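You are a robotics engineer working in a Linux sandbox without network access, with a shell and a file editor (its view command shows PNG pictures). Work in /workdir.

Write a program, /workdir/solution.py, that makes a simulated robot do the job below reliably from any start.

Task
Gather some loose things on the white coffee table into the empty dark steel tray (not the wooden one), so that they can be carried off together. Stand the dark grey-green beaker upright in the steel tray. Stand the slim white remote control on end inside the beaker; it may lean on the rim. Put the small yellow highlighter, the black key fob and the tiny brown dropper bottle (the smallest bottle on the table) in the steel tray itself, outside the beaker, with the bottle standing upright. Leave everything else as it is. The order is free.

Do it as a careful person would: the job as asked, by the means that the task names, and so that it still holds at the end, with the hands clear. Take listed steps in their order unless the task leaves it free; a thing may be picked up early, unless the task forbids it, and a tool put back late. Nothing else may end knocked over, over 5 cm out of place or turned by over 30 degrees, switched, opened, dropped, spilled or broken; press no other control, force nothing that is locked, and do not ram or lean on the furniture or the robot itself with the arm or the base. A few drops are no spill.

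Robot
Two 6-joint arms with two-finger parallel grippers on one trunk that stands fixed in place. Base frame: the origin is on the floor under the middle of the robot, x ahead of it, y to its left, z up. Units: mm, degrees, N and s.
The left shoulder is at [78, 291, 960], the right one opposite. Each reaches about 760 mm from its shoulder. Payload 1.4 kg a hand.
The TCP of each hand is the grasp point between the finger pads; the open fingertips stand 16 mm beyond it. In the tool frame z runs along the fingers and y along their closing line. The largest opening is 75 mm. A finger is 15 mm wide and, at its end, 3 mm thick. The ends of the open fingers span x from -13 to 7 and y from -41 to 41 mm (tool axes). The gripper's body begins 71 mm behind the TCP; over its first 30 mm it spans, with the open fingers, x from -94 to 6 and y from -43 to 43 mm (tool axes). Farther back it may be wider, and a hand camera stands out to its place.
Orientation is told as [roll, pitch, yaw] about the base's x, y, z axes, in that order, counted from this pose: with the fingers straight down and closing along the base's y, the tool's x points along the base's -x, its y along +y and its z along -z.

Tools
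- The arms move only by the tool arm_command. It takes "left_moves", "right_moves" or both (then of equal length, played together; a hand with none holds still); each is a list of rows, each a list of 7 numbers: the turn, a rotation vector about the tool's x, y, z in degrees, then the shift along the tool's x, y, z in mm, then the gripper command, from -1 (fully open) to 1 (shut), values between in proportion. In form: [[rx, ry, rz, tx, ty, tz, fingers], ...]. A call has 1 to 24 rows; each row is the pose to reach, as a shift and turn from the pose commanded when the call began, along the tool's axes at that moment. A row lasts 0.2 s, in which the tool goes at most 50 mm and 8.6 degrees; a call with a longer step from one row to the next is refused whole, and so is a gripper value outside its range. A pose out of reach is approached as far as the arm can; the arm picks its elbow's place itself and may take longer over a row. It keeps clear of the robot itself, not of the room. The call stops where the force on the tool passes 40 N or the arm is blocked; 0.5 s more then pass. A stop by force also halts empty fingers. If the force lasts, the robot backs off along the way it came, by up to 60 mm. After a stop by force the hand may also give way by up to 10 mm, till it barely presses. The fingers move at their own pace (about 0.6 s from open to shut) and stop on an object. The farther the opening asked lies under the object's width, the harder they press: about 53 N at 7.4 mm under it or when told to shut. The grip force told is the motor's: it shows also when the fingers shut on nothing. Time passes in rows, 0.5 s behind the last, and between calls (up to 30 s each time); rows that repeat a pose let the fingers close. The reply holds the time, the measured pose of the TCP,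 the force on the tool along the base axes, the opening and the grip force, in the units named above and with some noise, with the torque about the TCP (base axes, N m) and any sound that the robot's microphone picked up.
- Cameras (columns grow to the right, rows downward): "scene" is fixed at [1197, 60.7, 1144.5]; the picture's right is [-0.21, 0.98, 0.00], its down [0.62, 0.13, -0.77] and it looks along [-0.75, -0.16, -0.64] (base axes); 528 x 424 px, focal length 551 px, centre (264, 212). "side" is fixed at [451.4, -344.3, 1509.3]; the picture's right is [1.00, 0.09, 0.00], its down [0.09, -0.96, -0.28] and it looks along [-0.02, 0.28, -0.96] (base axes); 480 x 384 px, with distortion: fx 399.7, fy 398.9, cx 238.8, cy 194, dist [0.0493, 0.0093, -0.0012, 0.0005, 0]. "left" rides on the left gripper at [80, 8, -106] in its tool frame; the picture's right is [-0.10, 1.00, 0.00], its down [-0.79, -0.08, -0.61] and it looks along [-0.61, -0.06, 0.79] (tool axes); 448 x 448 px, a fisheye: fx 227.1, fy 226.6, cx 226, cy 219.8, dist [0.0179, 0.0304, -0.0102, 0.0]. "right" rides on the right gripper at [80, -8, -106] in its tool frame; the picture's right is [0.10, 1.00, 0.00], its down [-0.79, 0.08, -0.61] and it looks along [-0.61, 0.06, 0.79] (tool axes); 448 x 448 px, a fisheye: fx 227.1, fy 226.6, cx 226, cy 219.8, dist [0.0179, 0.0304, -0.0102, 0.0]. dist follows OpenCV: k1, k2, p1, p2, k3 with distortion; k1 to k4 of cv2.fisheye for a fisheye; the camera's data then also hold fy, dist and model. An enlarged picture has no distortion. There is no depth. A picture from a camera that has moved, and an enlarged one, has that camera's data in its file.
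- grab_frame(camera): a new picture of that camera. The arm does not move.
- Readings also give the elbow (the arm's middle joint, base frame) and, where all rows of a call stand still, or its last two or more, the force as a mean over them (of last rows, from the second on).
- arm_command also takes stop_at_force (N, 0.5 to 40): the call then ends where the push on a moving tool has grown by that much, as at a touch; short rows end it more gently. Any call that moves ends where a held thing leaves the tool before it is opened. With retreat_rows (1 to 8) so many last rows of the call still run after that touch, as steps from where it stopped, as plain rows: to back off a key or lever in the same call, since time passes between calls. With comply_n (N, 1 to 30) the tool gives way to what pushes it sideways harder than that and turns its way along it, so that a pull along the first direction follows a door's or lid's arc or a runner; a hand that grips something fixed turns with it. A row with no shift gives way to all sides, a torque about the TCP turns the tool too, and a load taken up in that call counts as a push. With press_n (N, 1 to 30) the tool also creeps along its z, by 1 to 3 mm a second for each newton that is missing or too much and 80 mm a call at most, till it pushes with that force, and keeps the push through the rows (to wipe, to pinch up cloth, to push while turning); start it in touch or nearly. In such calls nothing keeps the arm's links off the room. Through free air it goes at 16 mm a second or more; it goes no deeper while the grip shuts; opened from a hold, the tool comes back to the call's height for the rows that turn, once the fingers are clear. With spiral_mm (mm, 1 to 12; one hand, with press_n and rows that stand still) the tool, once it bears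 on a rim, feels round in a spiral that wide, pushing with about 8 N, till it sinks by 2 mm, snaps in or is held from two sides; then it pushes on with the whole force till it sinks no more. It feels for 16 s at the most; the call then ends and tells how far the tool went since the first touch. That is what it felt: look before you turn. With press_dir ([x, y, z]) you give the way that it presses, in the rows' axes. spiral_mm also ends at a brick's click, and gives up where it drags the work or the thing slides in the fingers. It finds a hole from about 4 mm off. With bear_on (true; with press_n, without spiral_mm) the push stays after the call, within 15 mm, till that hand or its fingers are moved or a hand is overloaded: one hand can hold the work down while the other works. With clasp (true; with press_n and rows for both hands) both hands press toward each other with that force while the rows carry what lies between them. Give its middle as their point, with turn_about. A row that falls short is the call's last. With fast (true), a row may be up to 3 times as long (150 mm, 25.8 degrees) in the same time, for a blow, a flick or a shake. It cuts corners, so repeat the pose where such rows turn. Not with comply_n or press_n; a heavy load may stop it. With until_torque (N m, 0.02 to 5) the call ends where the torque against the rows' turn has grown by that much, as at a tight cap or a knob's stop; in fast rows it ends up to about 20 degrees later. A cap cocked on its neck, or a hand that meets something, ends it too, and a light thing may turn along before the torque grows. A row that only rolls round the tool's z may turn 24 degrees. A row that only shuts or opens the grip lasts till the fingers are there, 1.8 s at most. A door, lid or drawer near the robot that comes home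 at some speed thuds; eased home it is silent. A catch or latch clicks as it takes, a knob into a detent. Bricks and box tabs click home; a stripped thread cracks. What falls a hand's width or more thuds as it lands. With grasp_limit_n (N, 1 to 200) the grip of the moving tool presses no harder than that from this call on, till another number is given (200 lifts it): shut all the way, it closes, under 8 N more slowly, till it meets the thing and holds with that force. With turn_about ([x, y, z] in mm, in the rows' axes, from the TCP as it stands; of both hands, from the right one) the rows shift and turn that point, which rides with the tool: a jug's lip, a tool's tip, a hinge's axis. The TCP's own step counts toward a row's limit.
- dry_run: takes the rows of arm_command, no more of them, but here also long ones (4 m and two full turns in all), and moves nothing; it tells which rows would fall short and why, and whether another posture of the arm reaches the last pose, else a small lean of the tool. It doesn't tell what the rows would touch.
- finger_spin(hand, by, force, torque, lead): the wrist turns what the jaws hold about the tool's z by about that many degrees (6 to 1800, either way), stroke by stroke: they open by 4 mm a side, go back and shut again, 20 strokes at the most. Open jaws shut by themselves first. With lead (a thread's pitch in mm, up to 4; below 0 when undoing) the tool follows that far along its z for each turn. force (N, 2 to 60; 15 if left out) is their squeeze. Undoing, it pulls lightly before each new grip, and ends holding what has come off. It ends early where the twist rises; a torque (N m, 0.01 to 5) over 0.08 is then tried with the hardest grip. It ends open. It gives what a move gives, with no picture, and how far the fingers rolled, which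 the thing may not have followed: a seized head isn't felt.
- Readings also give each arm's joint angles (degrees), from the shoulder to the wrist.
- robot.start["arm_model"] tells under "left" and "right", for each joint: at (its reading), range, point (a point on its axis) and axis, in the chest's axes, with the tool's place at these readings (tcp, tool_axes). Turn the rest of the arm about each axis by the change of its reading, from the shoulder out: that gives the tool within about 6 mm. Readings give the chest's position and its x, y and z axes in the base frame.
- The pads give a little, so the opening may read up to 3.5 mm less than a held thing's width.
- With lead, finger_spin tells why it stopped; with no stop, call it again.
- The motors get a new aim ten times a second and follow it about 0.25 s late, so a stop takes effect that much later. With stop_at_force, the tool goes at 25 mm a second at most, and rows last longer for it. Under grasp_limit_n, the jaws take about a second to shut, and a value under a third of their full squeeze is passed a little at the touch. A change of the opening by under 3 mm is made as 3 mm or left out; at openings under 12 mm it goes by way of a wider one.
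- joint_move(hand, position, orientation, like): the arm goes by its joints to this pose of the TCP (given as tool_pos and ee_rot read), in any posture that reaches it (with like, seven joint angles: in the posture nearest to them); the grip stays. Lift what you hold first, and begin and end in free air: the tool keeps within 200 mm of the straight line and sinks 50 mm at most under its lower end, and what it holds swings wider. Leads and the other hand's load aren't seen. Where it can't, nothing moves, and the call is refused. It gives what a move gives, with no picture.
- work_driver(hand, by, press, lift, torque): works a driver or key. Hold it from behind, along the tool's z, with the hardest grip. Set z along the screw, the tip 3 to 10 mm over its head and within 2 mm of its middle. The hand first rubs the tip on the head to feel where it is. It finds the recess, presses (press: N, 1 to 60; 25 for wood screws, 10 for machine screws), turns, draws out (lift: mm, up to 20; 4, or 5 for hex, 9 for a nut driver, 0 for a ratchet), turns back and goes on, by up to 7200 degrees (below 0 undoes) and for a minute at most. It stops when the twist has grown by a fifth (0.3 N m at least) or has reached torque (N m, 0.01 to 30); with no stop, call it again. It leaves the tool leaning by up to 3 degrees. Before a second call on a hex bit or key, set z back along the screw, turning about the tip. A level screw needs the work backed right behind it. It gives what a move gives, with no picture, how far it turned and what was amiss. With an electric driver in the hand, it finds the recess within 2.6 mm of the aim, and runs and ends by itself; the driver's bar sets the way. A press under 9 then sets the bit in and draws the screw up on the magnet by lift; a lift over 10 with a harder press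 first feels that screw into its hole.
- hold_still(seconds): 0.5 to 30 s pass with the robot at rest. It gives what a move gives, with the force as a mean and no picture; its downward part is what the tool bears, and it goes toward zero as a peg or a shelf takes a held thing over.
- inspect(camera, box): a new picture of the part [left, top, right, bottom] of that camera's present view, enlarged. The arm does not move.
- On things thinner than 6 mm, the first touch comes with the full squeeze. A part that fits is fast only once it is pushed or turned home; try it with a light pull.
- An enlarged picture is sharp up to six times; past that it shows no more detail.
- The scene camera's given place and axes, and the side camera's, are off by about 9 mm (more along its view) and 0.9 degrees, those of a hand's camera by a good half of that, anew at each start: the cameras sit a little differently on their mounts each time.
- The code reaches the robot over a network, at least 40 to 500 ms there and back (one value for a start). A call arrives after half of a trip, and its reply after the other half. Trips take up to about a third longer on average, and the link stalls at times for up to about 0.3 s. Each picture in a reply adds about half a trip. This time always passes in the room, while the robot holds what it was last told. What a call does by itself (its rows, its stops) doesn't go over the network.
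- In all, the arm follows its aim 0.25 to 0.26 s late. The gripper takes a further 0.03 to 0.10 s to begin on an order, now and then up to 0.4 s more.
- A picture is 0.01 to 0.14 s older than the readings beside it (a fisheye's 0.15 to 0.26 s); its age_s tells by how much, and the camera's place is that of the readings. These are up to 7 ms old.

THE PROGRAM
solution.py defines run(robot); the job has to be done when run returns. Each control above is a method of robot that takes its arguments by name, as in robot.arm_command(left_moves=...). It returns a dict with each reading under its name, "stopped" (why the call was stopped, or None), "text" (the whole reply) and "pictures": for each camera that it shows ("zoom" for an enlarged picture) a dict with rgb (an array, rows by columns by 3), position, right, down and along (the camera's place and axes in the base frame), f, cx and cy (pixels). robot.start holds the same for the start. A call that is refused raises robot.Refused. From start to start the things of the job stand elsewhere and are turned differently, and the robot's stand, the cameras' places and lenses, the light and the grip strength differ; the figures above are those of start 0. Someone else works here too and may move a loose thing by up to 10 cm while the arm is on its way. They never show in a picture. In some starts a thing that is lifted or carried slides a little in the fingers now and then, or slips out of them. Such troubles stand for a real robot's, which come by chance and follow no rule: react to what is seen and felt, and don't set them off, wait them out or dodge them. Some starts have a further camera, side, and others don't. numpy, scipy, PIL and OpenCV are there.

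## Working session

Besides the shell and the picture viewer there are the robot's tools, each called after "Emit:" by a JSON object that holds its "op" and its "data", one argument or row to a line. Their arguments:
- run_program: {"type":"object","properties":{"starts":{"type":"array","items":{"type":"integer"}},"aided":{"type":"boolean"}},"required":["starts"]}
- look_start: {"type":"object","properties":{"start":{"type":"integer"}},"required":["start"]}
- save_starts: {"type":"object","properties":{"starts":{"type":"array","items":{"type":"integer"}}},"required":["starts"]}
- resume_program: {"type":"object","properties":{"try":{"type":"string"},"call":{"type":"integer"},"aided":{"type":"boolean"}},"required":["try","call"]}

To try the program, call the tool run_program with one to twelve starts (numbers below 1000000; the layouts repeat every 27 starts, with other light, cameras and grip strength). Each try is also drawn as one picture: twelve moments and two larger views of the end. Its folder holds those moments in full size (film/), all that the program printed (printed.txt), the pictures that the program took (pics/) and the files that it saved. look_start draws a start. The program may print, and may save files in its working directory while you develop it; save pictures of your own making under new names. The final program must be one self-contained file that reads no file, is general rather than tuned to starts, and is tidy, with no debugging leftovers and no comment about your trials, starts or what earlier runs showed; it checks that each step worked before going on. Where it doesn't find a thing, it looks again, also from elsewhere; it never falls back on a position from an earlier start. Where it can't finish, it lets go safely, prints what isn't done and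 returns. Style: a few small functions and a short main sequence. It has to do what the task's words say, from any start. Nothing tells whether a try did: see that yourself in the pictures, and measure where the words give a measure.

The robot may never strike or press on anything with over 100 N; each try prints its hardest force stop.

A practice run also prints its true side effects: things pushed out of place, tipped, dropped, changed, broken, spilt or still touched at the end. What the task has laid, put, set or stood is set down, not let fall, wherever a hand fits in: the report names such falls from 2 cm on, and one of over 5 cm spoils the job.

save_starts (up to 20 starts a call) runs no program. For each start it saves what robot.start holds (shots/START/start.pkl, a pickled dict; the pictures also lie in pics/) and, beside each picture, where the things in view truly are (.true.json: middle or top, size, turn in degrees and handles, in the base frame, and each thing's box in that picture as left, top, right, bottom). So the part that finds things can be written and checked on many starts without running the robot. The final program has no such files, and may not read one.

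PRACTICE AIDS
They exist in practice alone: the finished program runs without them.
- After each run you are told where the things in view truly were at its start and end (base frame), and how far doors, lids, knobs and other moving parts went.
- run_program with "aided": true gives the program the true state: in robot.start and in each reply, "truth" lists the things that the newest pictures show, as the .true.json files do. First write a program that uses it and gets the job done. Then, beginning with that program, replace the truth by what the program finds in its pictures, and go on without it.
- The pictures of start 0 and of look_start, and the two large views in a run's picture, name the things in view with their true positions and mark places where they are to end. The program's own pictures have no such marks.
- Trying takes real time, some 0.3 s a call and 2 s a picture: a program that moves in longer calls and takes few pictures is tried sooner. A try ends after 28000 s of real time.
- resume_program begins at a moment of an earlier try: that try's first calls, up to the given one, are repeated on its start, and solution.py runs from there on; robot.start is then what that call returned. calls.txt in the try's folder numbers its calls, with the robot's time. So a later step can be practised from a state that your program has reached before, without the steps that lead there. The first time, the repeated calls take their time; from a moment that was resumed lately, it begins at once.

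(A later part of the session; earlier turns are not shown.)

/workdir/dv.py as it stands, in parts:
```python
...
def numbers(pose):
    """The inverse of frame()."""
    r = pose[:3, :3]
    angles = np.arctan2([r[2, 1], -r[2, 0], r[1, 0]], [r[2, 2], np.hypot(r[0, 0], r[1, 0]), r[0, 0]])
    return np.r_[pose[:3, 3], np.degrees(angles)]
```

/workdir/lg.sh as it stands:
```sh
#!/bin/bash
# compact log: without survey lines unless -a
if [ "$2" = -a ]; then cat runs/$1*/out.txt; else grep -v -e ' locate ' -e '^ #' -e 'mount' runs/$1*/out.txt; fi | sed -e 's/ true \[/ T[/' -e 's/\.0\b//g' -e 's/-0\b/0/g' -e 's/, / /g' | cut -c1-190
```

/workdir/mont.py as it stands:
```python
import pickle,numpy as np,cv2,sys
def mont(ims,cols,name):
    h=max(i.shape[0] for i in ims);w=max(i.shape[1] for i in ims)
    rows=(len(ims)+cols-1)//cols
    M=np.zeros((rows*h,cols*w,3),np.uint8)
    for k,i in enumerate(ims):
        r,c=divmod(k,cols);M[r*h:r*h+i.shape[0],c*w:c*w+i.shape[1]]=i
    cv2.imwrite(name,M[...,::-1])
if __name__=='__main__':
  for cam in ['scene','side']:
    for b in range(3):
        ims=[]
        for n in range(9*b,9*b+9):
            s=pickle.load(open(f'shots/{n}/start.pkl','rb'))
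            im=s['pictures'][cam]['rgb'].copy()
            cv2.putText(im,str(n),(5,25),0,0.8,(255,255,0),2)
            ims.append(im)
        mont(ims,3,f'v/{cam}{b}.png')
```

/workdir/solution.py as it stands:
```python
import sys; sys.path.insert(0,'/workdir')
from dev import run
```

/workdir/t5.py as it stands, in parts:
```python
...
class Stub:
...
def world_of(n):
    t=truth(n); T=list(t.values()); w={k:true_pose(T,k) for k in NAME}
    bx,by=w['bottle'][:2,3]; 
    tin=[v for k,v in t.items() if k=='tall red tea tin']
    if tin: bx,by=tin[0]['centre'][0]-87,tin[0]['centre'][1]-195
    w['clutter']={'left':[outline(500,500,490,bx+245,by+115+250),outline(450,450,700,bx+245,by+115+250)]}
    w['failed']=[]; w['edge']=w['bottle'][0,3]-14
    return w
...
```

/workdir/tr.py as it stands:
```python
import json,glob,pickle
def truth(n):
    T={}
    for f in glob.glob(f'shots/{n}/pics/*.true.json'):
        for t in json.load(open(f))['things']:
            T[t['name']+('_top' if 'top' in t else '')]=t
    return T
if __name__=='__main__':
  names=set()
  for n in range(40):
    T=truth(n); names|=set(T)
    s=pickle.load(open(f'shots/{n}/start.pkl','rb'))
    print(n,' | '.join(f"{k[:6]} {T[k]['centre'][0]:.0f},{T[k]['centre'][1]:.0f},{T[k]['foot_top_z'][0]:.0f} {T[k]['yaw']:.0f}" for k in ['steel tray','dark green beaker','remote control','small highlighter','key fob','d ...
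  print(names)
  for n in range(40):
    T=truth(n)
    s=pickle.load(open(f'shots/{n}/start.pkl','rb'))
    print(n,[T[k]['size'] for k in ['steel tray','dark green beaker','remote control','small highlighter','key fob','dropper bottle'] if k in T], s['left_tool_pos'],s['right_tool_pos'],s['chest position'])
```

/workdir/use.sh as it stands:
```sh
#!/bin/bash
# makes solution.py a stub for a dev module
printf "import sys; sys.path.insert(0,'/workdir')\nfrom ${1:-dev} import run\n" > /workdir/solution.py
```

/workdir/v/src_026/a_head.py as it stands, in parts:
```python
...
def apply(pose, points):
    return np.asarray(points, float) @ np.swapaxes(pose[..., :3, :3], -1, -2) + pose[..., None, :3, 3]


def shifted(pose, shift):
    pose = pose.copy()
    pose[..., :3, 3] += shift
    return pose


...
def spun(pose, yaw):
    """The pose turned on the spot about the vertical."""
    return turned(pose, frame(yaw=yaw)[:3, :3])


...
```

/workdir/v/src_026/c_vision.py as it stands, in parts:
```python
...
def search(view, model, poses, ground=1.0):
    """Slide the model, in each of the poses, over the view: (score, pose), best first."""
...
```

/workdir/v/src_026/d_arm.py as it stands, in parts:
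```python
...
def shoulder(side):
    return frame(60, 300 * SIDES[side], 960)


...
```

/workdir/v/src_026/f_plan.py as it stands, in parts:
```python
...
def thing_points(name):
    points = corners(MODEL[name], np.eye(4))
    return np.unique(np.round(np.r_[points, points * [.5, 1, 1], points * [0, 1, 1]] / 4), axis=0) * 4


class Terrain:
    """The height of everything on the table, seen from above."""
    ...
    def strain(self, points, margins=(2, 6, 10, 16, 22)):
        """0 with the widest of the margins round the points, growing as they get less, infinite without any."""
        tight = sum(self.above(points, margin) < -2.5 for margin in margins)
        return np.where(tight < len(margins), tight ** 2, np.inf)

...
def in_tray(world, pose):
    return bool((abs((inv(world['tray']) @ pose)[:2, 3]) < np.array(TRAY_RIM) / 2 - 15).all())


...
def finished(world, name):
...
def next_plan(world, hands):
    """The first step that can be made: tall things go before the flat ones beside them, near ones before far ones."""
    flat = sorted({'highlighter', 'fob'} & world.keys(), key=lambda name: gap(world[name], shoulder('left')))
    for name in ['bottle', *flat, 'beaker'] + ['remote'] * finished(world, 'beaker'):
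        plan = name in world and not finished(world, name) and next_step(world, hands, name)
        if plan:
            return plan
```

Emit:
{"op": "run_program", "data": {
  "starts": [162,163,170,172,174,175,178,179,183,185]
}}

```text
start 162: the program ran to its end; ended at 453 s after 369 calls; force stops 0; side effects: none; picture: runs/028_start162/film.png
truly, at the start (base frame, mm): dark green beaker middle [598.0, -347.0, 479.0], turned -148.0 degrees; steel tray top [590.0, -90.0, 427.0], turned -90.0 degrees; remote control middle [457.0, -352.0, 433.0], turned -118.0 degrees; tea cup top [598.0, -347.0, 430.0], turned -148.0 degrees; small highlighter middle [440.0, 208.0, 431.0], turned -33.0 degrees; key fob middle [632.0, 144.0, 432.0], turned 42.0 degrees; dropper bottle middle [430.0, 140.0, 459.0], turned -90.0 degrees; lid middle [430.0, 140.0, 488.0], turned -90.0 degrees; tall red tea tin lid middle [517.0, 335.0, 667.0], turned -92.0 degrees; tall red tea tin middle [517.0, 335.0, 569.0], turned -92.0 degrees; orange tea tin lid middle [514.0, 429.0, 630.0], turned -92.0 degrees; steel tray middle [590.0, -90.0, 449.0], turned -90.0 degrees; round red tea caddy lid middle [686.0, 324.0, 634.0], turned -90.0 degrees; orange tea tin middle [514.0, 429.0, 548.0], turned -92.0 degrees; round red tea caddy middle [686.0, 324.0, 548.0], turned -90.0 degrees; slim red tea caddy lid middle [639.0, 411.0, 614.0], turned -90.0 degrees
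truly, at the end (base frame, mm): dark green beaker middle [633.0, -126.0, 483.0], turned -168.0 degrees; steel tray top [590.0, -90.0, 427.0], turned -90.0 degrees; remote control middle [638.0, -125.0, 501.0], turned 1.0 degrees; tea cup top [633.0, -126.0, 434.0], turned -168.0 degrees; small highlighter middle [476.0, -37.0, 435.0], turned -80.0 degrees; key fob middle [550.0, -45.0, 436.0], turned -41.0 degrees; dropper bottle middle [483.0, -149.0, 463.0], turned -149.0 degrees; tall red tea tin lid middle [517.0, 335.0, 667.0], turned -92.0 degrees; lid middle [483.0, -149.0, 492.0], turned -149.0 degrees; orange tea tin lid middle [514.0, 429.0, 630.0], turned -92.0 degrees; tall red tea tin middle [517.0, 335.0, 569.0], turned -92.0 degrees; orange tea tin middle [514.0, 429.0, 548.0], turned -92.0 degrees; round red tea caddy lid middle [686.0, 324.0, 634.0], turned -90.0 degrees; slim red tea caddy lid middle [639.0, 411.0, 614.0], turned -90.0 degrees; steel tray middle [590.0, -90.0, 449.0], turned -90.0 degrees; round red tea caddy middle [686.0, 324.0, 548.0], turned -90.0 degrees
Everything is in the tray.

start 163: the program ran to its end; ended at 470 s after 312 calls; force stops 0; side effects: none; picture: runs/028_start163/film.png
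truly, at the start (base frame, mm): dark green beaker middle [557.0, -343.0, 479.0], turned 148.0 degrees; steel tray top [537.0, -86.0, 427.0], turned 93.0 degrees; remote control middle [365.0, -309.0, 433.0], turned 140.0 degrees; tea cup top [557.0, -343.0, 430.0], turned 148.0 degrees; small highlighter middle [566.0, 173.0, 431.0], turned -50.0 degrees; key fob middle [579.0, 258.0, 432.0], turned 11.0 degrees; dropper bottle middle [330.0, 190.0, 459.0], turned -90.0 degrees; lid middle [330.0, 190.0, 488.0], turned -90.0 degrees; tall red tea tin lid middle [417.0, 385.0, 667.0], turned -92.0 degrees; tall red tea tin middle [417.0, 385.0, 569.0], turned -92.0 degrees; round red tea caddy lid middle [586.0, 374.0, 634.0], turned -90.0 degrees; orange tea tin lid middle [414.0, 479.0, 630.0], turned -92.0 degrees; round red tea caddy middle [586.0, 374.0, 548.0], turned -90.0 degrees; steel tray middle [537.0, -86.0, 449.0], turned 93.0 degrees; slim red tea caddy lid middle [539.0, 462.0, 614.0], turned -90.0 degrees; orange tea tin middle [414.0, 479.0, 548.0], turned -92.0 degrees
truly, at the end (base frame, mm): dark green beaker middle [570.0, -122.0, 483.0], turned -158.0 degrees; steel tray top [537.0, -86.0, 427.0], turned 93.0 degrees; remote control middle [569.0, -119.0, 501.0], turned -74.0 degrees; tea cup top [570.0, -122.0, 434.0], turned -158.0 degrees; small highlighter middle [429.0, -114.0, 435.0], turned -57.0 degrees; key fob middle [463.0, -74.0, 436.0], turned -43.0 degrees; dropper bottle middle [481.0, -17.0, 463.0], turned -104.0 degrees; tall red tea tin lid middle [417.0, 385.0, 667.0], turned -92.0 degrees; round red tea caddy lid middle [586.0, 374.0, 634.0], turned -90.0 degrees; orange tea tin lid middle [414.0, 479.0, 630.0],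 turned -92.0 degrees; tall red tea tin middle [417.0, 385.0, 569.0], turned -92.0 degrees; slim red tea caddy lid middle [539.0, 462.0, 614.0], turned -90.0 degrees; lid middle [481.0, -17.0, 492.0], turned -104.0 degrees; round red tea caddy middle [586.0, 374.0, 548.0], turned -90.0 degrees; orange tea tin middle [414.0, 479.0, 548.0], turned -92.0 degrees; steel tray middle [537.0, -86.0, 449.0], turned 93.0 degrees
the highlighter is not in the hand
Everything is in the tray.

start 170: the program ran to its end; ended at 510 s after 400 calls; force stops 0; side effects: none; picture: runs/028_start170/film.png
truly, at the start (base frame, mm): dark green beaker middle [531.0, -340.0, 479.0], turned -107.0 degrees; steel tray top [596.0, -60.0, 427.0], turned -89.0 degrees; remote control middle [394.0, -374.0, 433.0], turned 23.0 degrees; tea cup top [531.0, -340.0, 430.0], turned -107.0 degrees; small highlighter middle [541.0, 236.0, 431.0], turned 41.0 degrees; key fob middle [456.0, 135.0, 432.0], turned 180.0 degrees; dropper bottle middle [380.0, 190.0, 459.0], turned -90.0 degrees; lid middle [380.0, 190.0, 488.0], turned -90.0 degrees; tall red tea tin lid middle [467.0, 385.0, 667.0], turned -92.0 degrees; tall red tea tin middle [467.0, 385.0, 569.0], turned -92.0 degrees; round red tea caddy lid middle [636.0, 374.0, 634.0], turned -90.0 degrees; orange tea tin lid middle [464.0, 479.0, 630.0], turned -92.0 degrees; steel tray middle [596.0, -60.0, 449.0], turned -89.0 degrees; round red tea caddy middle [636.0, 374.0, 548.0], turned -90.0 degrees; slim red tea caddy lid middle [589.0, 462.0, 614.0], turned -90.0 degrees; orange tea tin middle [464.0, 479.0, 548.0], turned -92.0 degrees
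truly, at the end (base frame, mm): dark green beaker middle [592.0, -103.0, 483.0], turned -121.0 degrees; steel tray top [596.0, -60.0, 427.0], turned -89.0 degrees; remote control middle [598.0, -101.0, 501.0], turned -173.0 degrees; tea cup top [592.0, -103.0, 434.0], turned -121.0 degrees; small highlighter middle [472.0, -67.0, 435.0], turned -59.0 degrees; key fob middle [495.0, -23.0, 436.0], turned 121.0 degrees; dropper bottle middle [483.0, -124.0, 463.0], turned -161.0 degrees; tall red tea tin lid middle [467.0, 385.0, 667.0], turned -92.0 degrees; lid middle [483.0, -124.0, 492.0], turned -161.0 degrees; orange tea tin lid middle [464.0, 479.0, 630.0], turned -92.0 degrees; tall red tea tin middle [467.0, 385.0, 569.0], turned -92.0 degrees; round red tea caddy lid middle [636.0, 374.0, 634.0], turned -90.0 degrees; slim red tea caddy lid middle [589.0, 462.0, 614.0], turned -90.0 degrees; orange tea tin middle [464.0, 479.0, 548.0], turned -92.0 degrees; steel tray middle [596.0, -60.0, 449.0], turned -89.0 degrees; round red tea caddy middle [636.0, 374.0, 548.0], turned -90.0 degrees
truly, parts that move: coffee table drawer slides from 0 (shut) to 320 (open) mm: 0 at the start, 0 to 0 on the way, 0 at the end
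the right arm was stopped: stopped in row 5 (right hand): the held thing left the tool; the commanded pose is now the measured one
Everything is in the tray.

start 172: the program ran to its end; ended at 688 s after 541 calls; force stops 0; side effects: none; picture: runs/028_start172/film.png
truly, at the start (base frame, mm): dark green beaker middle [543.0, -451.0, 479.0], turned 116.0 degrees; steel tray top [608.0, -119.0, 427.0], turned 92.0 degrees; remote control middle [429.0, -389.0, 433.0], turned 100.0 degrees; tea cup top [543.0, -451.0, 430.0], turned 116.0 degrees; small highlighter middle [463.0, 97.0, 431.0], turned -62.0 degrees; key fob middle [618.0, 161.0, 432.0], turned 169.0 degrees; dropper bottle middle [380.0, 140.0, 459.0], turned -90.0 degrees; lid middle [380.0, 140.0, 488.0], turned -90.0 degrees; tall red tea tin lid middle [467.0, 335.0, 667.0], turned -92.0 degrees; tall red tea tin middle [467.0, 335.0, 569.0], turned -92.0 degrees; round red tea caddy lid middle [636.0, 324.0, 634.0], turned -90.0 degrees; orange tea tin lid middle [464.0, 429.0, 630.0], turned -92.0 degrees; round red tea caddy middle [636.0, 324.0, 548.0], turned -90.0 degrees; steel tray middle [608.0, -119.0, 449.0], turned 92.0 degrees; slim red tea caddy lid middle [589.0, 411.0, 614.0], turned -90.0 degrees; orange tea tin middle [464.0, 429.0, 548.0], turned -92.0 degrees
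truly, at the end (base frame, mm): dark green beaker middle [631.0, -92.0, 483.0], turned -178.0 degrees; steel tray top [608.0, -118.0, 427.0], turned 92.0 degrees; remote control middle [629.0, -88.0, 501.0], turned 115.0 degrees; tea cup top [631.0, -92.0, 434.0], turned -178.0 degrees; small highlighter middle [577.0, -163.0, 435.0], turned 1.0 degrees; key fob middle [498.0, -61.0, 436.0], turned 140.0 degrees; dropper bottle middle [503.0, -179.0, 463.0], turned -82.0 degrees; tall red tea tin lid middle [467.0, 335.0, 667.0], turned -92.0 degrees; orange tea tin lid middle [464.0, 429.0, 630.0], turned -92.0 degrees; tall red tea tin middle [467.0, 335.0, 569.0], turned -92.0 degrees; lid middle [503.0, -179.0, 492.0], turned -82.0 degrees; round red tea caddy lid middle [636.0, 324.0, 634.0], turned -90.0 degrees; slim red tea caddy lid middle [589.0, 411.0, 614.0], turned -90.0 degrees; orange tea tin middle [464.0, 429.0, 548.0], turned -92.0 degrees; round red tea caddy middle [636.0, 324.0, 548.0], turned -90.0 degrees; slim red tea caddy middle [589.0, 411.0, 537.0], turned -90.0 degrees
truly, parts that move: coffee table drawer slides from 0 (shut) to 320 (open) mm: 0 at the start, 0 to 0 on the way, 0 at the end
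the bottle is not in the hand
Everything is in the tray.

start 174: the program ran to its end; ended at 499 s after 435 calls; force stops 0; side effects: none; picture: runs/028_start174/film.png
truly, at the start (base frame, mm): dark green beaker middle [552.0, -378.0, 479.0], turned -114.0 degrees; steel tray top [589.0, -57.0, 427.0], turned 84.0 degrees; remote control middle [476.0, -260.0, 433.0], turned -11.0 degrees; tea cup top [552.0, -378.0, 430.0], turned -114.0 degrees; small highlighter middle [519.0, 212.0, 431.0], turned -70.0 degrees; key fob middle [609.0, 154.0, 432.0], turned 170.0 degrees; dropper bottle middle [430.0, 190.0, 459.0], turned -90.0 degrees; lid middle [430.0, 190.0, 488.0], turned -90.0 degrees; tall red tea tin lid middle [517.0, 385.0, 667.0], turned -92.0 degrees; tall red tea tin middle [517.0, 385.0, 569.0], turned -92.0 degrees; orange tea tin lid middle [514.0, 479.0, 630.0], turned -92.0 degrees; steel tray middle [589.0, -57.0, 449.0], turned 84.0 degrees; round red tea caddy lid middle [686.0, 374.0, 634.0], turned -90.0 degrees; orange tea tin middle [514.0, 479.0, 548.0], turned -92.0 degrees; slim red tea caddy lid middle [639.0, 461.0, 614.0], turned -90.0 degrees; round red tea caddy middle [686.0, 374.0, 548.0], turned -90.0 degrees
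truly, at the end (base frame, mm): dark green beaker middle [611.0, -96.0, 483.0], turned -60.0 degrees; steel tray top [589.0, -57.0, 427.0], turned 84.0 degrees; remote control middle [616.0, -98.0, 501.0], turned -29.0 degrees; tea cup top [611.0, -96.0, 434.0], turned -60.0 degrees; small highlighter middle [469.0, 6.0, 435.0], turned -84.0 degrees; key fob middle [534.0, 5.0, 436.0], turned 132.0 degrees; dropper bottle middle [469.0, -100.0, 463.0], turned -91.0 degrees; tall red tea tin lid middle [517.0, 385.0, 667.0], turned -92.0 degrees; orange tea tin lid middle [514.0, 479.0, 630.0], turned -92.0 degrees; tall red tea tin middle [517.0, 385.0, 569.0], turned -92.0 degrees; lid middle [469.0, -100.0, 492.0], turned -91.0 degrees; round red tea caddy lid middle [686.0, 374.0, 634.0], turned -90.0 degrees; orange tea tin middle [514.0, 479.0, 548.0], turned -92.0 degrees; slim red tea caddy lid middle [639.0, 461.0, 614.0], turned -90.0 degrees; steel tray middle [589.0, -57.0, 449.0], turned 84.0 degrees; round red tea caddy middle [686.0, 374.0, 548.0], turned -90.0 degrees
Everything is in the tray.

start 175: the program ran to its end; ended at 472 s after 338 calls; force stops 0; side effects: none; picture: runs/028_start175/film.png
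truly, at the start (base frame, mm): dark green beaker middle [660.0, -266.0, 479.0], turned -57.0 degrees; steel tray top [540.0, -40.0, 427.0], turned -90.0 degrees; remote control middle [421.0, -314.0, 433.0], turned 56.0 degrees; tea cup top [660.0, -266.0, 430.0], turned -57.0 degrees; small highlighter middle [623.0, 184.0, 431.0], turned -64.0 degrees; key fob middle [475.0, 242.0, 432.0], turned 14.0 degrees; dropper bottle middle [380.0, 190.0, 459.0], turned -90.0 degrees; lid middle [380.0, 190.0, 488.0], turned -90.0 degrees; tall red tea tin lid middle [467.0, 385.0, 667.0], turned -92.0 degrees; tall red tea tin middle [467.0, 385.0, 569.0], turned -92.0 degrees; round red tea caddy lid middle [636.0, 374.0, 634.0], turned -90.0 degrees; steel tray middle [540.0, -40.0, 449.0], turned -90.0 degrees; orange tea tin lid middle [464.0, 479.0, 630.0], turned -92.0 degrees; round red tea caddy middle [636.0, 374.0, 548.0], turned -90.0 degrees; orange tea tin middle [464.0, 479.0, 548.0], turned -92.0 degrees; slim red tea caddy lid middle [589.0, 462.0, 614.0], turned -90.0 degrees
truly, at the end (base frame, mm): dark green beaker middle [604.0, -62.0, 483.0], turned -32.0 degrees; steel tray top [540.0, -40.0, 427.0], turned -90.0 degrees; remote control middle [611.0, -60.0, 501.0], turned -164.0 degrees; tea cup top [604.0, -62.0, 434.0], turned -32.0 degrees; small highlighter middle [434.0, -108.0, 435.0], turned -21.0 degrees; key fob middle [435.0, -21.0, 436.0], turned -77.0 degrees; dropper bottle middle [509.0, 20.0, 463.0], turned -90.0 degrees; lid middle [509.0, 20.0, 492.0], turned -90.0 degrees; tall red tea tin lid middle [467.0, 385.0, 667.0], turned -92.0 degrees; tall red tea tin middle [467.0, 385.0, 569.0], turned -92.0 degrees; round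 red tea caddy lid middle [636.0, 374.0, 634.0], turned -90.0 degrees; steel tray middle [540.0, -40.0, 449.0], turned -90.0 degrees; orange tea tin lid middle [464.0, 479.0, 630.0], turned -92.0 degrees; round red tea caddy middle [636.0, 374.0, 548.0], turned -90.0 degrees; slim red tea caddy lid middle [589.0, 462.0, 614.0], turned -90.0 degrees
Everything is in the tray.

start 178: the program ran to its end; ended at 502 s after 396 calls; force stops 0; side effects: none; picture: runs/028_start178/film.png
truly, at the start (base frame, mm): dark green beaker middle [616.0, -445.0, 479.0], turned 47.0 degrees; steel tray top [583.0, -44.0, 427.0], turned 90.0 degrees; remote control middle [464.0, -394.0, 433.0], turned 18.0 degrees; tea cup top [616.0, -445.0, 430.0], turned 47.0 degrees; small highlighter middle [475.0, 164.0, 431.0], turned -65.0 degrees; key fob middle [590.0, 204.0, 432.0], turned 162.0 degrees; dropper bottle middle [380.0, 140.0, 459.0], turned -90.0 degrees; lid middle [380.0, 140.0, 488.0], turned -90.0 degrees; tall red tea tin lid middle [467.0, 335.0, 667.0], turned -92.0 degrees; tall red tea tin middle [467.0, 335.0, 569.0], turned -92.0 degrees; round red tea caddy lid middle [636.0, 324.0, 634.0], turned -90.0 degrees; orange tea tin lid middle [464.0, 429.0, 630.0], turned -92.0 degrees; steel tray middle [583.0, -44.0, 449.0], turned 90.0 degrees; round red tea caddy middle [636.0, 324.0, 548.0], turned -90.0 degrees; slim red tea caddy lid middle [589.0, 411.0, 614.0], turned -90.0 degrees; orange tea tin middle [464.0, 429.0, 548.0], turned -92.0 degrees
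truly, at the end (base frame, mm): dark green beaker middle [633.0, -78.0, 483.0], turned 112.0 degrees; steel tray top [583.0, -44.0, 427.0], turned 90.0 degrees; remote control middle [639.0, -73.0, 501.0], turned 39.0 degrees; tea cup top [633.0, -78.0, 434.0], turned 112.0 degrees; small highlighter middle [464.0, 4.0, 435.0], turned -82.0 degrees; key fob middle [460.0, -76.0, 436.0], turned 120.0 degrees; dropper bottle middle [523.0, 22.0, 463.0], turned -90.0 degrees; tall red tea tin lid middle [467.0, 335.0, 667.0], turned -92.0 degrees; orange tea tin lid middle [464.0, 429.0, 630.0], turned -92.0 degrees; tall red tea tin middle [467.0, 335.0, 569.0], turned -92.0 degrees; round red tea caddy lid middle [636.0, 324.0, 634.0], turned -90.0 degrees; slim red tea caddy lid middle [589.0, 411.0, 614.0], turned -90.0 degrees; orange tea tin middle [464.0, 429.0, 548.0], turned -92.0 degrees; lid middle [523.0, 22.0, 492.0], turned -90.0 degrees; slim red tea caddy middle [589.0, 411.0, 537.0], turned -90.0 degrees; round red tea caddy middle [636.0, 324.0, 548.0], turned -90.0 degrees
Everything is in the tray.

start 179: the program ran to its end; ended at 504 s after 433 calls; force stops 0; side effects: none; picture: runs/028_start179/film.png
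truly, at the start (base frame, mm): dark green beaker middle [658.0, -367.0, 479.0], turned 168.0 degrees; steel tray top [590.0, -90.0, 427.0], turned -90.0 degrees; remote control middle [499.0, -353.0, 433.0], turned -87.0 degrees; tea cup top [658.0, -367.0, 430.0], turned 168.0 degrees; small highlighter middle [473.0, 206.0, 431.0], turned 52.0 degrees; key fob middle [617.0, 119.0, 432.0], turned 157.0 degrees; dropper bottle middle [430.0, 140.0, 459.0], turned -90.0 degrees; lid middle [430.0, 140.0, 488.0], turned -90.0 degrees; tall red tea tin lid middle [517.0, 335.0, 667.0], turned -92.0 degrees; tall red tea tin middle [517.0, 335.0, 569.0], turned -92.0 degrees; steel tray middle [590.0, -90.0, 449.0], turned -90.0 degrees; orange tea tin lid middle [514.0, 429.0, 630.0], turned -92.0 degrees; round red tea caddy lid middle [686.0, 324.0, 634.0], turned -90.0 degrees; orange tea tin middle [514.0, 429.0, 548.0], turned -92.0 degrees; round red tea caddy middle [686.0, 324.0, 548.0], turned -90.0 degrees; slim red tea caddy lid middle [639.0, 411.0, 614.0], turned -90.0 degrees
truly, at the end (base frame, mm): dark green beaker middle [641.0, -109.0, 483.0], turned 170.0 degrees; steel tray top [592.0, -85.0, 427.0], turned -91.0 degrees; remote control middle [645.0, -107.0, 501.0], turned -167.0 degrees; tea cup top [641.0, -109.0, 434.0], turned 170.0 degrees; small highlighter middle [479.0, -24.0, 435.0], turned -23.0 degrees; key fob middle [472.0, -74.0, 436.0], turned 162.0 degrees; dropper bottle middle [486.0, -141.0, 463.0], turned -93.0 degrees; tall red tea tin lid middle [517.0, 335.0, 667.0], turned -92.0 degrees; lid middle [486.0, -141.0, 492.0], turned -93.0 degrees; tall red tea tin middle [517.0, 335.0, 569.0], turned -92.0 degrees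; round red tea caddy lid middle [686.0, 324.0, 634.0], turned -90.0 degrees; steel tray middle [592.0, -85.0, 449.0], turned -91.0 degrees; orange tea tin lid middle [514.0, 429.0, 630.0], turned -92.0 degrees; round red tea caddy middle [686.0, 324.0, 548.0], turned -90.0 degrees; slim red tea caddy lid middle [639.0, 411.0, 614.0], turned -90.0 degrees
Everything is in the tray.

start 183: the program ran to its end; ended at 410 s after 343 calls; force stops 0; side effects: none; picture: runs/028_start183/film.png
truly, at the start (base frame, mm): dark green beaker middle [552.0, -312.0, 479.0], turned -56.0 degrees; steel tray top [530.0, -27.0, 427.0], turned 91.0 degrees; remote control middle [407.0, -364.0, 433.0], turned 95.0 degrees; tea cup top [552.0, -312.0, 430.0], turned -56.0 degrees; small highlighter middle [538.0, 258.0, 431.0], turned 168.0 degrees; key fob middle [576.0, 159.0, 432.0], turned -177.0 degrees; dropper bottle middle [380.0, 190.0, 459.0], turned -90.0 degrees; lid middle [380.0, 190.0, 488.0], turned -90.0 degrees; tall red tea tin lid middle [467.0, 385.0, 667.0], turned -92.0 degrees; tall red tea tin middle [467.0, 385.0, 569.0], turned -92.0 degrees; orange tea tin lid middle [464.0, 479.0, 630.0], turned -92.0 degrees; round red tea caddy lid middle [636.0, 374.0, 634.0], turned -90.0 degrees; steel tray middle [530.0, -27.0, 449.0], turned 91.0 degrees; orange tea tin middle [464.0, 479.0, 548.0], turned -92.0 degrees; slim red tea caddy lid middle [589.0, 462.0, 614.0], turned -90.0 degrees; round red tea caddy middle [636.0, 374.0, 548.0], turned -90.0 degrees
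truly, at the end (base frame, mm): dark green beaker middle [582.0, -59.0, 483.0], turned -49.0 degrees; steel tray top [530.0, -27.0, 427.0], turned 91.0 degrees; remote control middle [582.0, -57.0, 501.0], turned -112.0 degrees; tea cup top [582.0, -59.0, 434.0], turned -49.0 degrees; small highlighter middle [411.0, -36.0, 435.0], turned 104.0 degrees; key fob middle [445.0, 38.0, 436.0], turned 161.0 degrees; dropper bottle middle [525.0, 40.0, 463.0], turned -110.0 degrees; tall red tea tin lid middle [467.0, 385.0, 667.0], turned -92.0 degrees; orange tea tin lid middle [464.0, 479.0, 630.0], turned -92.0 degrees; tall red tea tin middle [467.0, 385.0, 569.0], turned -92.0 degrees; round red tea caddy lid middle [636.0, 374.0, 634.0], turned -90.0 degrees; slim red tea caddy lid middle [589.0, 462.0, 614.0], turned -90.0 degrees; orange tea tin middle [464.0, 479.0, 548.0], turned -92.0 degrees; lid middle [525.0, 40.0, 492.0], turned -110.0 degrees; steel tray middle [530.0, -27.0, 449.0], turned 91.0 degrees; round red tea caddy middle [636.0, 374.0, 548.0], turned -90.0 degrees
Everything is in the tray.

start 185: the program ran to its end; ended at 527 s after 400 calls; force stops 0; side effects: none; picture: runs/028_start185/film.png
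truly, at the start (base frame, mm): dark green beaker middle [621.0, -264.0, 479.0], turned 116.0 degrees; steel tray top [540.0, -40.0, 427.0], turned -90.0 degrees; remote control middle [456.0, -370.0, 433.0], turned -179.0 degrees; tea cup top [621.0, -264.0, 430.0], turned 116.0 degrees; small highlighter middle [519.0, 154.0, 431.0], turned 72.0 degrees; key fob middle [612.0, 222.0, 432.0], turned 128.0 degrees; dropper bottle middle [380.0, 190.0, 459.0], turned -90.0 degrees; lid middle [380.0, 190.0, 488.0], turned -90.0 degrees; tall red tea tin lid middle [467.0, 385.0, 667.0], turned -92.0 degrees; tall red tea tin middle [467.0, 385.0, 569.0], turned -92.0 degrees; round red tea caddy lid middle [636.0, 374.0, 634.0], turned -90.0 degrees; steel tray middle [540.0, -40.0, 449.0], turned -90.0 degrees; orange tea tin lid middle [464.0, 479.0, 630.0], turned -92.0 degrees; round red tea caddy middle [636.0, 374.0, 548.0], turned -90.0 degrees; slim red tea caddy lid middle [589.0, 461.0, 614.0], turned -90.0 degrees; orange tea tin middle [464.0, 479.0, 548.0], turned -92.0 degrees
truly, at the end (base frame, mm): dark green beaker middle [585.0, -60.0, 483.0], turned 179.0 degrees; steel tray top [540.0, -40.0, 427.0], turned -90.0 degrees; remote control middle [584.0, -58.0, 501.0], turned -53.0 degrees; tea cup top [585.0, -60.0, 434.0], turned 179.0 degrees; small highlighter middle [429.0, -46.0, 435.0], turned 100.0 degrees; key fob middle [424.0, 26.0, 436.0], turned -163.0 degrees; dropper bottle middle [516.0, 29.0, 463.0], turned -108.0 degrees; tall red tea tin lid middle [467.0, 385.0, 667.0], turned -92.0 degrees; orange tea tin lid middle [464.0, 479.0, 630.0], turned -92.0 degrees; tall red tea tin middle [467.0, 385.0, 569.0], turned -92.0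 degrees; round red tea caddy lid middle [636.0, 374.0, 634.0], turned -90.0 degrees; slim red tea caddy lid middle [589.0, 461.0, 614.0], turned -90.0 degrees; orange tea tin middle [464.0, 479.0, 548.0], turned -92.0 degrees; lid middle [516.0, 29.0, 492.0], turned -108.0 degrees; round red tea caddy middle [636.0, 374.0, 548.0], turned -90.0 degrees; steel tray middle [540.0, -40.0, 449.0], turned -90.0 degrees
Everything is in the tray.
```

```bash
cd /workdir && for s in 163 170 172; do echo "=== $s"; ./lg.sh 028_start$s | grep -B7 -A5 '^>> the' ; done; echo == 179; ./lg.sh 028_start179 | grep -e PLAN -e afar -e lower | cut -c1-150
```

```text
=== 163
  #13 afar 0.37 [513 -92 473 0 0 3]
   replan cost 4 hand [401 -89 450 10 -35 -43] thing [407 -92 436 0 0 -37] bias [24.3 -5.5 0]
  c105 lower [401 -89 450 10 -35 -43] off [3.6 -4.3 18.1] touch slack 10 -12/6 -5/4 -21/10 -3/4 -1/11 0/6 0/8 2/-7
  #14 c110 confirm fob 0.69 [411 -99 448 -3 1 -38] d[3.6 -6.3 11.2 -1.5 2.3 0.7] 
c110 t423 PLAN left highlighter tray_places cost 19 from [538 172 442 0 -30 -51] to [376 -31 451 0 -43 -17]
  #15 c115 approach high 0.70 [548 168 431 1 -1 -51] d[5.8 1.1 0.1 0.5 -1.7 0.3] 
  c127 lower [538 172 445 9 -30 -56] off [27.6 -5.4 17.7] touch slack 6 -24/10 -2/9 -1/10 -2/13 -1/14 -1/17 16/18 -1/-2
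>> the highlighter is not in the hand
   recover at [529 171 469 7 -28 -55] opening 0
    left afar 0.38 [512 -92 473 0 0 3] bias [20.6 -9.4 -2.8] [4.2 4.9 0.7] 
c142 t537 PLAN left highlighter tray_places cost 22 from [533 195 445 9 -20 -48] to [373 -110 450 9 -33 -60]
  #20 c146 approach high 0.68 [561 184 432 3 -2 -46] d[9.3 6.1 0.7 0.5 -3.1 0.9] 
  c153 lower [533 195 445 9 -20 -49] off [1.4 0.9 7] touch slack 8 -12/10 -25/9 0/11 2/8 -4/1 0/-8
=== 170
c263 t911 PLAN right remote handy_places cost 16 from [402 -359 441 0 5 23] to [403 -345 441 0 5 80]
  #31 c268 approach remo 0.70 [399 -362 440 1 2 23] d[-4.2 -3 6.5 0.5 2 0.2] 
  c285 lower [402 -359 441 0 5 23] off [1.9 0.2 1.3] touch slack 15 -3/2 -4/4 -4/5 -2/4 -2/7 0/7 0/8 0/0
  #32 c289 check_load remo 0.55 [392 -358 462 2 2 23] in[2 0 -8 0 -5 0]>[2 0 -9 2 -3 0] op 41.8 
   replan cost 1 hand [403 -347 442 -2 3 80] thing [404 -346 433 0 0 80] bias [-13.3 -12.2 -4.7]
   !! 290 stopped in row 5 (right hand): the held thing left the tool; the commanded pose is now the measured one
   !! stopped 290 stopped in row 5 (right hand): the held thing left the tool; the commanded pose is now the measured one
>> the right arm was stopped: stopped in row 5 (right hand): the held thing left the tool; the commanded pose is now the measured one
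   recover at [394 -356 488 0 4 42] opening 0
    right afar 0.41 [608 -45 473 0 0 1] bias [-20.2 -12 -2.1] [2 -2.2 -2.7] 
c310 t1083 PLAN right remote in_beaker cost 5 from [352 -389 442 0 20 -149] to [596 -93 553 0 -70 30]
  #39 c315 approach remo 0.81 [399 -350 429 5 -2 30] d[3.5 12.2 -4.7 5.6 1 0.7] 
  c328 lower [351 -389 442 0 25 -150] off [0.2 1.1 -1.6] touch slack 8 -4/3 -3/3 -3/4 -3/3 -1/8 0/11 0/14 0/5
=== 172
   replan cost 12 hand [452 -52 457 2 -38 -40] thing [454 -52 465 0 0 -55] bias [16.8 -9.1 -4.3]
  c73 lower [452 -52 457 2 -38 -40] off [4.7 -4.4 13] touch slack 9 -3/3 -5/2 -4/5 -2/6 -2/5 0/6 0/9 1/-7
  #15 c78 confirm bott 0.61 [459 -56 476 0 -4 -55] d[4.5 -3.9 11.2 -3.7 -2.2 0.1] 
c80 t322 PLAN right bottle aside_places cost 28 from [454 -58 467 0 -15 20] to [481 -196 467 0 -15 83]
  #16 c85 approach bott 0.67 [466 -35 467 3 3 -55] d[7.3 21.5 2.5 4.4 0.7 0.1] 
  #17 c89 approach bott 0.61 [456 -49 463 -2 6 -55] d[-2.6 1.5 -1.2 3.7 5.3 0.6] 
  c100 lower [454 -52 467 0 -15 20] off [-10.2 -6.9 5.5] touch slack 13 1/-8 4/-1 -8/9 -13/-10 4/3 -2/-1 0/0 -8/-7
>> the bottle is not in the hand
   recover at [446 -57 515 0 -15 20] opening 21.3
  c116 lower [363 30 463 0 -15 115] off [1.1 1.8 10.7] touch slack 10 -11/6 2/3 -19/6 -4/6 0/4 0/2 0/5 0/-2
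    right afar 0.52 [593 -120 473 0 0 3] bias [7.8 9 1.2] [-1.1 4.9 2.5] 
    left afar 0.54 [593 -120 473 0 0 3] bias [13.8 -9.6 -2.5] [1.1 2.9 0.8] 
c141 t537 PLAN left bottle tray_places cost 15 from [352 54 462 0 -30 -30] to [451 -58 466 2 -32 -48]
== 179
    right afar 0.45 [585 -86 473 0 0 0] bias [3.7 4.9 3.9] [2.8 -1.2 -2.2] 
    left afar 0.40 [582 -83 473 0 0 0] bias [6.1 -3.2 -6.2] [-1.1 -2 1.9] 
c46 t182 PLAN left bottle tray_places cost 10 from [416 151 461 0 -35 0] to [472 -15 465 0 -35 -20]
  c59 lower [416 152 461 0 -35 0] off [0.2 0.4 1.4] free slack 19 -54/5 0/2 -20/4 -4/3 -3/2 -3/3 -3/4
  #17 afar 0.31 [583 -84 473 0 0 -1]
  c89 lower [457 -17 459 0 -34 -21] off [3.6 -3 5.1] touch slack 8 -3/8 -2/7 -3/5 -3/5 -2/5 0/6 0/7 1/-3
c96 t343 PLAN right bottle aside_places cost 23 from [457 -17 466 0 -25 9] to [473 -143 466 0 -25 -52]
  c112 lower [457 -17 466 0 -25 9] off [0.6 0.5 0.3] free slack 11 0/4 1/-5 -18/9 -3/4 -4/5 -2/5 -3/6 -3/0
  #22 afar 0.32 [583 -85 473 0 0 0]
  c139 lower [472 -150 466 0 -24 28] off [5.2 1.9 -5.5] touch slack 21 -3/4 -2/3 -3/3 -3/4 -3/3 0/5 0/3 0/-1
c149 t485 PLAN left highlighter tray_places cost 12 from [449 197 442 0 -35 52] to [442 -18 446 0 -35 -20]
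  c171 lower [449 197 442 0 -35 53] off [1 0 4.8] touch slack 14 -3/2 -2/1 -4/4 -3/8 -2/8 0/7 0/10 1/0
  #26 afar 0.39 [582 -81 473 0 0 0]
  c191 lower [442 -18 446 0 -35 -20] off [4.1 -3.4 5.6] touch slack 7 -3/5 -3/4 -3/5 -2/0 -1/5 -1/6 0/6 0/-4
c196 t609 PLAN left fob nearer_places cost 120 from [600 169 459 0 -54 2] to [450 199 459 0 -54 2]
  c209 lower [600 169 459 0 -54 2] off [-15.1 5.3 3.1] touch slack 2 -10/5 -21/-3 0/2 -2/-2 0/1 -9/-6
c215 t664 PLAN left fob tray_places cost 30 from [454 170 446 -9 -30 -7] to [459 -60 458 -11 -43 -15]
  c237 lower [454 171 446 -9 -30 -8] off [0.3 0.3 2.1] touch slack 17 -2/4 -4/2 -2/4 -3/4 0/10 0/19 0/25 1/10
  #32 afar 0.29 [585 -78 473 0 0 -1]
  c256 lower [459 -59 462 -12 -50 -14] off [2.7 -2.9 3.5] touch slack 4 -2/10 -4/8 -3/4 -3/6 -1/5 0/11 0/11 1/-8
c263 t805 PLAN right beaker tray_places cost 6 from [634 -397 525 7 -40 -19] to [623 -154 529 7 -40 -19]
  c278 lower [634 -397 525 7 -45 -20] off [0.5 0 0.4] free slack 9 -30/6 5/4 -24/3 -2/5 -4/-2 -2/0 -5/6
  #36 afar 0.26 [588 -81 473 0 0 -1]
  c303 lower [615 -143 529 4 -41 -18] off [3.1 1.1 0.5] touch slack 6 -4/3 -2/7 -3/4 -2/3 -2/8 0/2 0/4 1/-3
c308 t981 PLAN right remote nearer_places cost 21 from [475 -334 463 0 -42 -20] to [435 -334 463 0 -42 -20]
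  c328 lower [476 -334 463 0 -42 -20] off [4.5 0.2 -2.2] touch slack 17 -3/3 -2/7 -3/4 -3/4 -1/4 0/5 0/7 0/-1
c334 t1052 PLAN right remote in_beaker cost 16 from [449 -293 442 0 10 94] to [630 -107 552 0 -75 50]
  c353 lower [448 -293 442 0 10 95] off [1.9 0.3 5.5] touch slack 12 2/1 -20/5 -3/7 -3/4 -3/7 0/8 1/10 0/1
  c390 lower [624 -114 634 -5 -77 51] off [1 0.3 0.7] free slack 22 -4/4 -2/3 -4/3 -2/5 -3/4 -3/3 -4/4 -2/3
  c402 lower [624 -114 554 -5 -77 51] off [0.7 0.6 0.8] touch slack 4 -3/9 -4/6 -3/5 -3/7 -1/6 0/8 0/11 1/-6
    right afar 0.35 [585 -78 473 0 0 -1] bias [1.3 -2.1 0.8] [1.6 0.7 -1.9] 
    left afar 0.38 [584 -76 473 0 0 -1] bias [8.4 -5.2 -5.1] [-1 -2 2.2] 
```

```bash
cd /workdir && ls runs/028_start172; sed -n '88,103p' runs/028_start172/calls.txt | cut -c1-420
```

```text
calls.txt
film
film.png
log.pkl
out.txt
pics
printed.txt
sheet0.jpg
sheet1.jpg
solution.py
88 123.6 s hold_still
89 123.7 s inspect
90 126.4 s arm_command
91 127.6 s arm_command
92 128.4 s arm_command
93 129.2 s arm_command
94 130.0 s arm_command
95 131.0 s arm_command
96 131.8 s arm_command
97 132.7 s arm_command
98 133.5 s arm_command
99 134.3 s arm_command
100 135.1 s arm_command
101 136.1 s arm_command
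102 137.5 s arm_command
103 142.4 s arm_command
```

```bash
cd /workdir && cat > osc.py <<'E'
from dv import *
def run(robot):
    s='right'; f=open('out.txt','w')
    def P(tag,r): print(tag,r['time_s'],r[s+'_tool_pos'],r[s+'_ee_rot'],r[s+'_contact_force'],r[s+'_joint angles'],file=f,flush=True)
    P('start',robot.start); print(robot.start['text'][:900],file=f)
    for i in range(6): P('still',robot.hold_still(seconds=.5))
    for i in range(5):
        r=robot.arm_command(right_moves=[[0,0,0,0,0,2,1-2*56/75]]); P('down2',r)
E
./use.sh osc
```

```text
(no output)
```

Emit:
{"op": "resume_program", "data": {
  "try": "028_start172",
  "call": 94
}}

```text
start 172: the program ran to its end; ended at 141 s after 11 calls; force stops 0; side effects: none; picture: runs/029_start172/film.png
truly, at the start (base frame, mm): dark green beaker middle [543.0, -451.0, 479.0], turned 116.0 degrees; steel tray top [608.0, -119.0, 427.0], turned 92.0 degrees; remote control middle [429.0, -389.0, 433.0], turned 100.0 degrees; tea cup top [543.0, -451.0, 430.0], turned 116.0 degrees; small highlighter middle [463.0, 97.0, 431.0], turned -62.0 degrees; key fob middle [618.0, 161.0, 432.0], turned 169.0 degrees; dropper bottle middle [380.0, 140.0, 459.0], turned -90.0 degrees; lid middle [380.0, 140.0, 488.0], turned -90.0 degrees; tall red tea tin lid middle [467.0, 335.0, 667.0], turned -92.0 degrees; tall red tea tin middle [467.0, 335.0, 569.0], turned -92.0 degrees; round red tea caddy lid middle [636.0, 324.0, 634.0], turned -90.0 degrees; orange tea tin lid middle [464.0, 429.0, 630.0], turned -92.0 degrees; round red tea caddy middle [636.0, 324.0, 548.0], turned -90.0 degrees; steel tray middle [608.0, -119.0, 449.0], turned 92.0 degrees; slim red tea caddy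 lid middle [589.0, 411.0, 614.0], turned -90.0 degrees; orange tea tin middle [464.0, 429.0, 548.0], turned -92.0 degrees
truly, at the end (base frame, mm): dark green beaker middle [543.0, -451.0, 479.0], turned 116.0 degrees; steel tray top [608.0, -119.0, 427.0], turned 92.0 degrees; remote control middle [429.0, -389.0, 433.0], turned 100.0 degrees; tea cup top [543.0, -451.0, 430.0], turned 116.0 degrees; small highlighter middle [463.0, 97.0, 431.0], turned -62.0 degrees; key fob middle [618.0, 161.0, 432.0], turned 169.0 degrees; dropper bottle middle [478.0, -44.0, 463.0], turned -146.0 degrees; lid middle [478.0, -44.0, 492.0], turned -146.0 degrees; steel tray middle [608.0, -119.0, 449.0], turned 92.0 degrees; tall red tea tin lid middle [467.0, 335.0, 667.0], turned -92.0 degrees; orange tea tin lid middle [464.0, 429.0, 630.0], turned -92.0 degrees; tall red tea tin middle [467.0, 335.0, 569.0], turned -92.0 degrees; round red tea caddy lid middle [636.0, 324.0, 634.0], turned -90.0 degrees; slim red tea caddy lid middle [589.0, 411.0, 614.0], turned -90.0 degrees; orange tea tin middle [464.0, 429.0, 548.0], turned -92.0 degrees; round red tea caddy middle [636.0, 324.0, 548.0], turned -90.0 degrees
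```

```bash
cd /workdir && cat runs/029_start172/out.txt
```

```text
start 130.0 [461.3, -25.5, 503.6] [-1.6, -18.9, 18.2] [-1.1, -0.9, -1.2] [35.3, 96.3, 0.0, 54.8, 11.2, 97.1, 16.3]
time_s: 130.0
left_tool_pos: [398.0, 201.1, 818.0]
left_ee_rot: [-0.6, -3.1, -0.8]
left_contact_force: [0.9, -0.3, -1.1]
left_ft_torque: [-0.08, -0.01, -0.01]
left_opening: 55.9
left_grip_force: 0.1
left_joint angles: [14.7, 32.3, 0.0, 100.6, 44.0, 90.1, 13.9]
left_elbow: [216.0, 259.0, 1183.2]
right_tool_pos: [461.3, -25.5, 503.6]
right_ee_rot: [-1.6, -18.9, 18.2]
right_contact_force: [-1.1, -0.9, -1.2]
right_ft_torque: [0.05, -0.03, 0.02]
right_opening: 55.9
right_grip_force: 0.1
right_joint angles: [35.3, 96.3, 0.0, 54.8, 11.2, 97.1, 16.3]
right_elbow: [290.1, -136.9, 930.9]
right joints allow a turn about the tool's z of: [100.0, -140.0]
chest position: [-0.1, 0.2, 960.0]
chest axes: [[1.0, 0.0, 0.0], [0.0, 1.0, 0.0], [0.0, 0.0, 1.0]]
still 131.1 [461.3, -25.4, 503.6] [-1.6, -18.9, 18.2] [-0.4, 0.3, -2.0] [35.3, 96.3, 0.0, 54.8, 11.2, 97.0, 16.3]
still 132.2 [461.4, -25.3, 503.7] [-1.6, -18.9, 18.2] [-1.5, -0.1, -0.4] [35.3, 96.3, 0.0, 54.8, 11.2, 97.0, 16.3]
still 133.3 [461.6, -25.2, 503.8] [-1.6, -19.0, 18.2] [-0.8, 0.0, -1.2] [35.3, 96.3, 0.0, 54.8, 11.2, 97.0, 16.3]
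still 134.4 [461.7, -25.1, 503.9] [-1.6, -19.0, 18.2] [-0.1, -0.8, -1.4] [35.3, 96.2, 0.0, 54.8, 11.2, 97.0, 16.3]
still 135.5 [461.8, -25.1, 504.0] [-1.6, -19.0, 18.2] [-0.9, -0.1, -1.2] [35.3, 96.2, 0.0, 54.8, 11.2, 97.1, 16.3]
still 136.7 [462.6, -24.9, 504.5] [-1.6, -19.1, 18.2] [-0.7, -0.9, -1.2] [35.3, 96.2, 0.0, 54.7, 11.2, 97.0, 16.3]
down2 137.5 [467.2, -21.2, 507.9] [-1.4, -19.7, 18.1] [-1.4, -2.3, 0.7] [35.3, 96.2, 0.0, 53.8, 11.5, 97.0, 16.3]
down2 138.3 [473.1, -17.7, 512.6] [-1.1, -20.5, 18.0] [-3.3, -3.3, 3.5] [35.3, 96.1, 0.0, 52.7, 11.9, 97.0, 16.3]
down2 139.1 [475.9, -15.7, 513.4] [-1.0, -20.8, 17.9] [-6.5, -3.8, 6.1] [35.3, 96.4, 0.0, 51.7, 12.2, 97.1, 16.3]
down2 139.9 [475.2, -16.5, 511.0] [-1.0, -20.7, 17.9] [-5.4, -3.8, 4.5] [35.3, 96.9, 0.0, 51.4, 12.2, 97.1, 16.3]
down2 140.7 [476.1, -15.5, 508.9] [-1.0, -20.8, 17.9] [-5.3, -3.6, 4.6] [35.3, 97.7, 0.0, 50.0, 12.7, 97.1, 16.3]
```

```bash
cd /workdir && python3 - <<'E'
import glob,re,numpy as np
n=0;bad=[]
for f in sorted(glob.glob('runs/02[3-8]*/out.txt')):
    plan='';k=0
    for l in open(f):
        if 'PLAN' in l: plan=' '.join(l.split()[3:6]); k=0
        m=re.search(r'c(\d+) lower \[(.*?)\] off \[(.*?)\] (\w+) slack (\S+) (.*)',l)
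        if m:
            k+=1; n+=1; off=np.array(m[3].split(),float); st=[tuple(map(int,s.split('/'))) for s in m[6].split()]
            if np.hypot(*off[:2])>9 or m[4]=='touch' and max(st[-2][1],st[-3][1])<4: print(f[5:17],plan,k,'c'+m[1],off,m[4],m[5],m[6])
print(n)
E
```

```text
023_start125 left fob nearer_places 1 c197 [-12.6   3.8   7.7] touch 2 -8/5 -21/7 0/4 -0/3 0/4 -8/-5
023_start91/ right remote in_beaker 1 c547 [-8.9  4.2  2.4] touch 5 -13/6 -25/8 -0/10 -0/6 -0/7 -6/-8
025_start144 left fob nearer_places 1 c143 [-9.4  2.4  1.2] touch 2 -8/10 -24/6 -2/2 -4/6 0/5 -0/1 -0/0 -5/-7
025_start146 left fob tray_places 1 c188 [-12.5   2.7   2.1] touch 8 -2/-1 -2/-4 -1/6 -14/2 6/8 -2/3 -5/-4 -9/-5
027_start61/ left highlighter tray_places 1 c166 [ 8.9 -3.2 -2.1] touch 5 -4/4 -3/6 -2/8 -2/7 -0/6 -1/9 8/7 -7/-4
027_start61/ left bottle righting_places 2 c485 [-15.7   2.1  -8.4] touch 4 -3/6 -3/-1 -3/4 -3/6 -3/9 -3/5 5/16 -9/-10
028_start163 left highlighter tray_places 1 c127 [27.6 -5.4 17.7] touch 6 -24/10 -2/9 -1/10 -2/13 -1/14 -1/17 16/18 -1/-2
028_start172 right bottle aside_places 1 c100 [-10.2  -6.9   5.5] touch 13 1/-8 4/-1 -8/9 -13/-10 4/3 -2/-1 -0/-0 -8/-7
028_start179 left fob nearer_places 1 c209 [-15.1   5.3   3.1] touch 2 -10/5 -21/-3 -0/2 -2/-2 -0/1 -9/-6
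490
```

```bash
cd /workdir && cat > t39.py <<'E'
# offline: one thing moved by 50..100 mm
from t5 import *
for a in sys.argv[1:]:
    n=int(a); rng=np.random.default_rng(n); w=world_of(n%27); name=list(SIZE)[n%5]; t0=time.time()
    for _ in range(200):
        d=rng.uniform(50,100); an=rng.uniform(0,6.283); p=spun(shifted(w[name],[d*np.cos(an),d*np.sin(an),0]),rng.uniform(-30,30))
        pts=apply(p,thing_points(name))
        if np.isfinite(Terrain(w,name).strain(pts,(8,))) and pts[:,0].min()>w['edge']-15 and not in_tray(w,p) and min(gap(p,shoulder(s)) for s in SIDES)<615: break
    else: print(n,'no move'); continue
    w[name]=p; s=f'{n} {name} {numbers(p)[[0,1,5]]} r{min(gap(p,shoulder(s)) for s in SIDES):.0f}: '; hands=[Stub('left'),Stub('right')]
    for i in range(16):
        q=next_plan(w,hands)
        if not q: break
        w[q.name]=spun(shifted(q.goal,rng.normal(0,3,3)*[1,1,0]),rng.normal(0,20 if q.holds is presses else 3))
        s+=f"{q.hand.side[0].upper()}{q.name[:3]}:{q.places.__name__[:4]}({q.cost:.0f}) "
    ok=all(finished(w,k) for k in SIZE)
    print('OK' if ok else 'FAIL '+s+str([k for k in SIZE if not finished(w,k)]),flush=True)
E
(timeout 570 python3 t39.py $(seq 1 80) > v/o1.txt 2>&1 & timeout 570 python3 t39.py $(seq 81 160) > v/o2.txt 2>&1; wait); cat v/o1.txt v/o2.txt | sort | uniq -c
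```

```text
      1 FAIL 142 fob [ 666.7  221.5 -110.1] r612: Lbot:tray(7) Lhig:tray(12) Rbea:tray(5) Rrem:in_b(5) ['fob']
    159 OK
```

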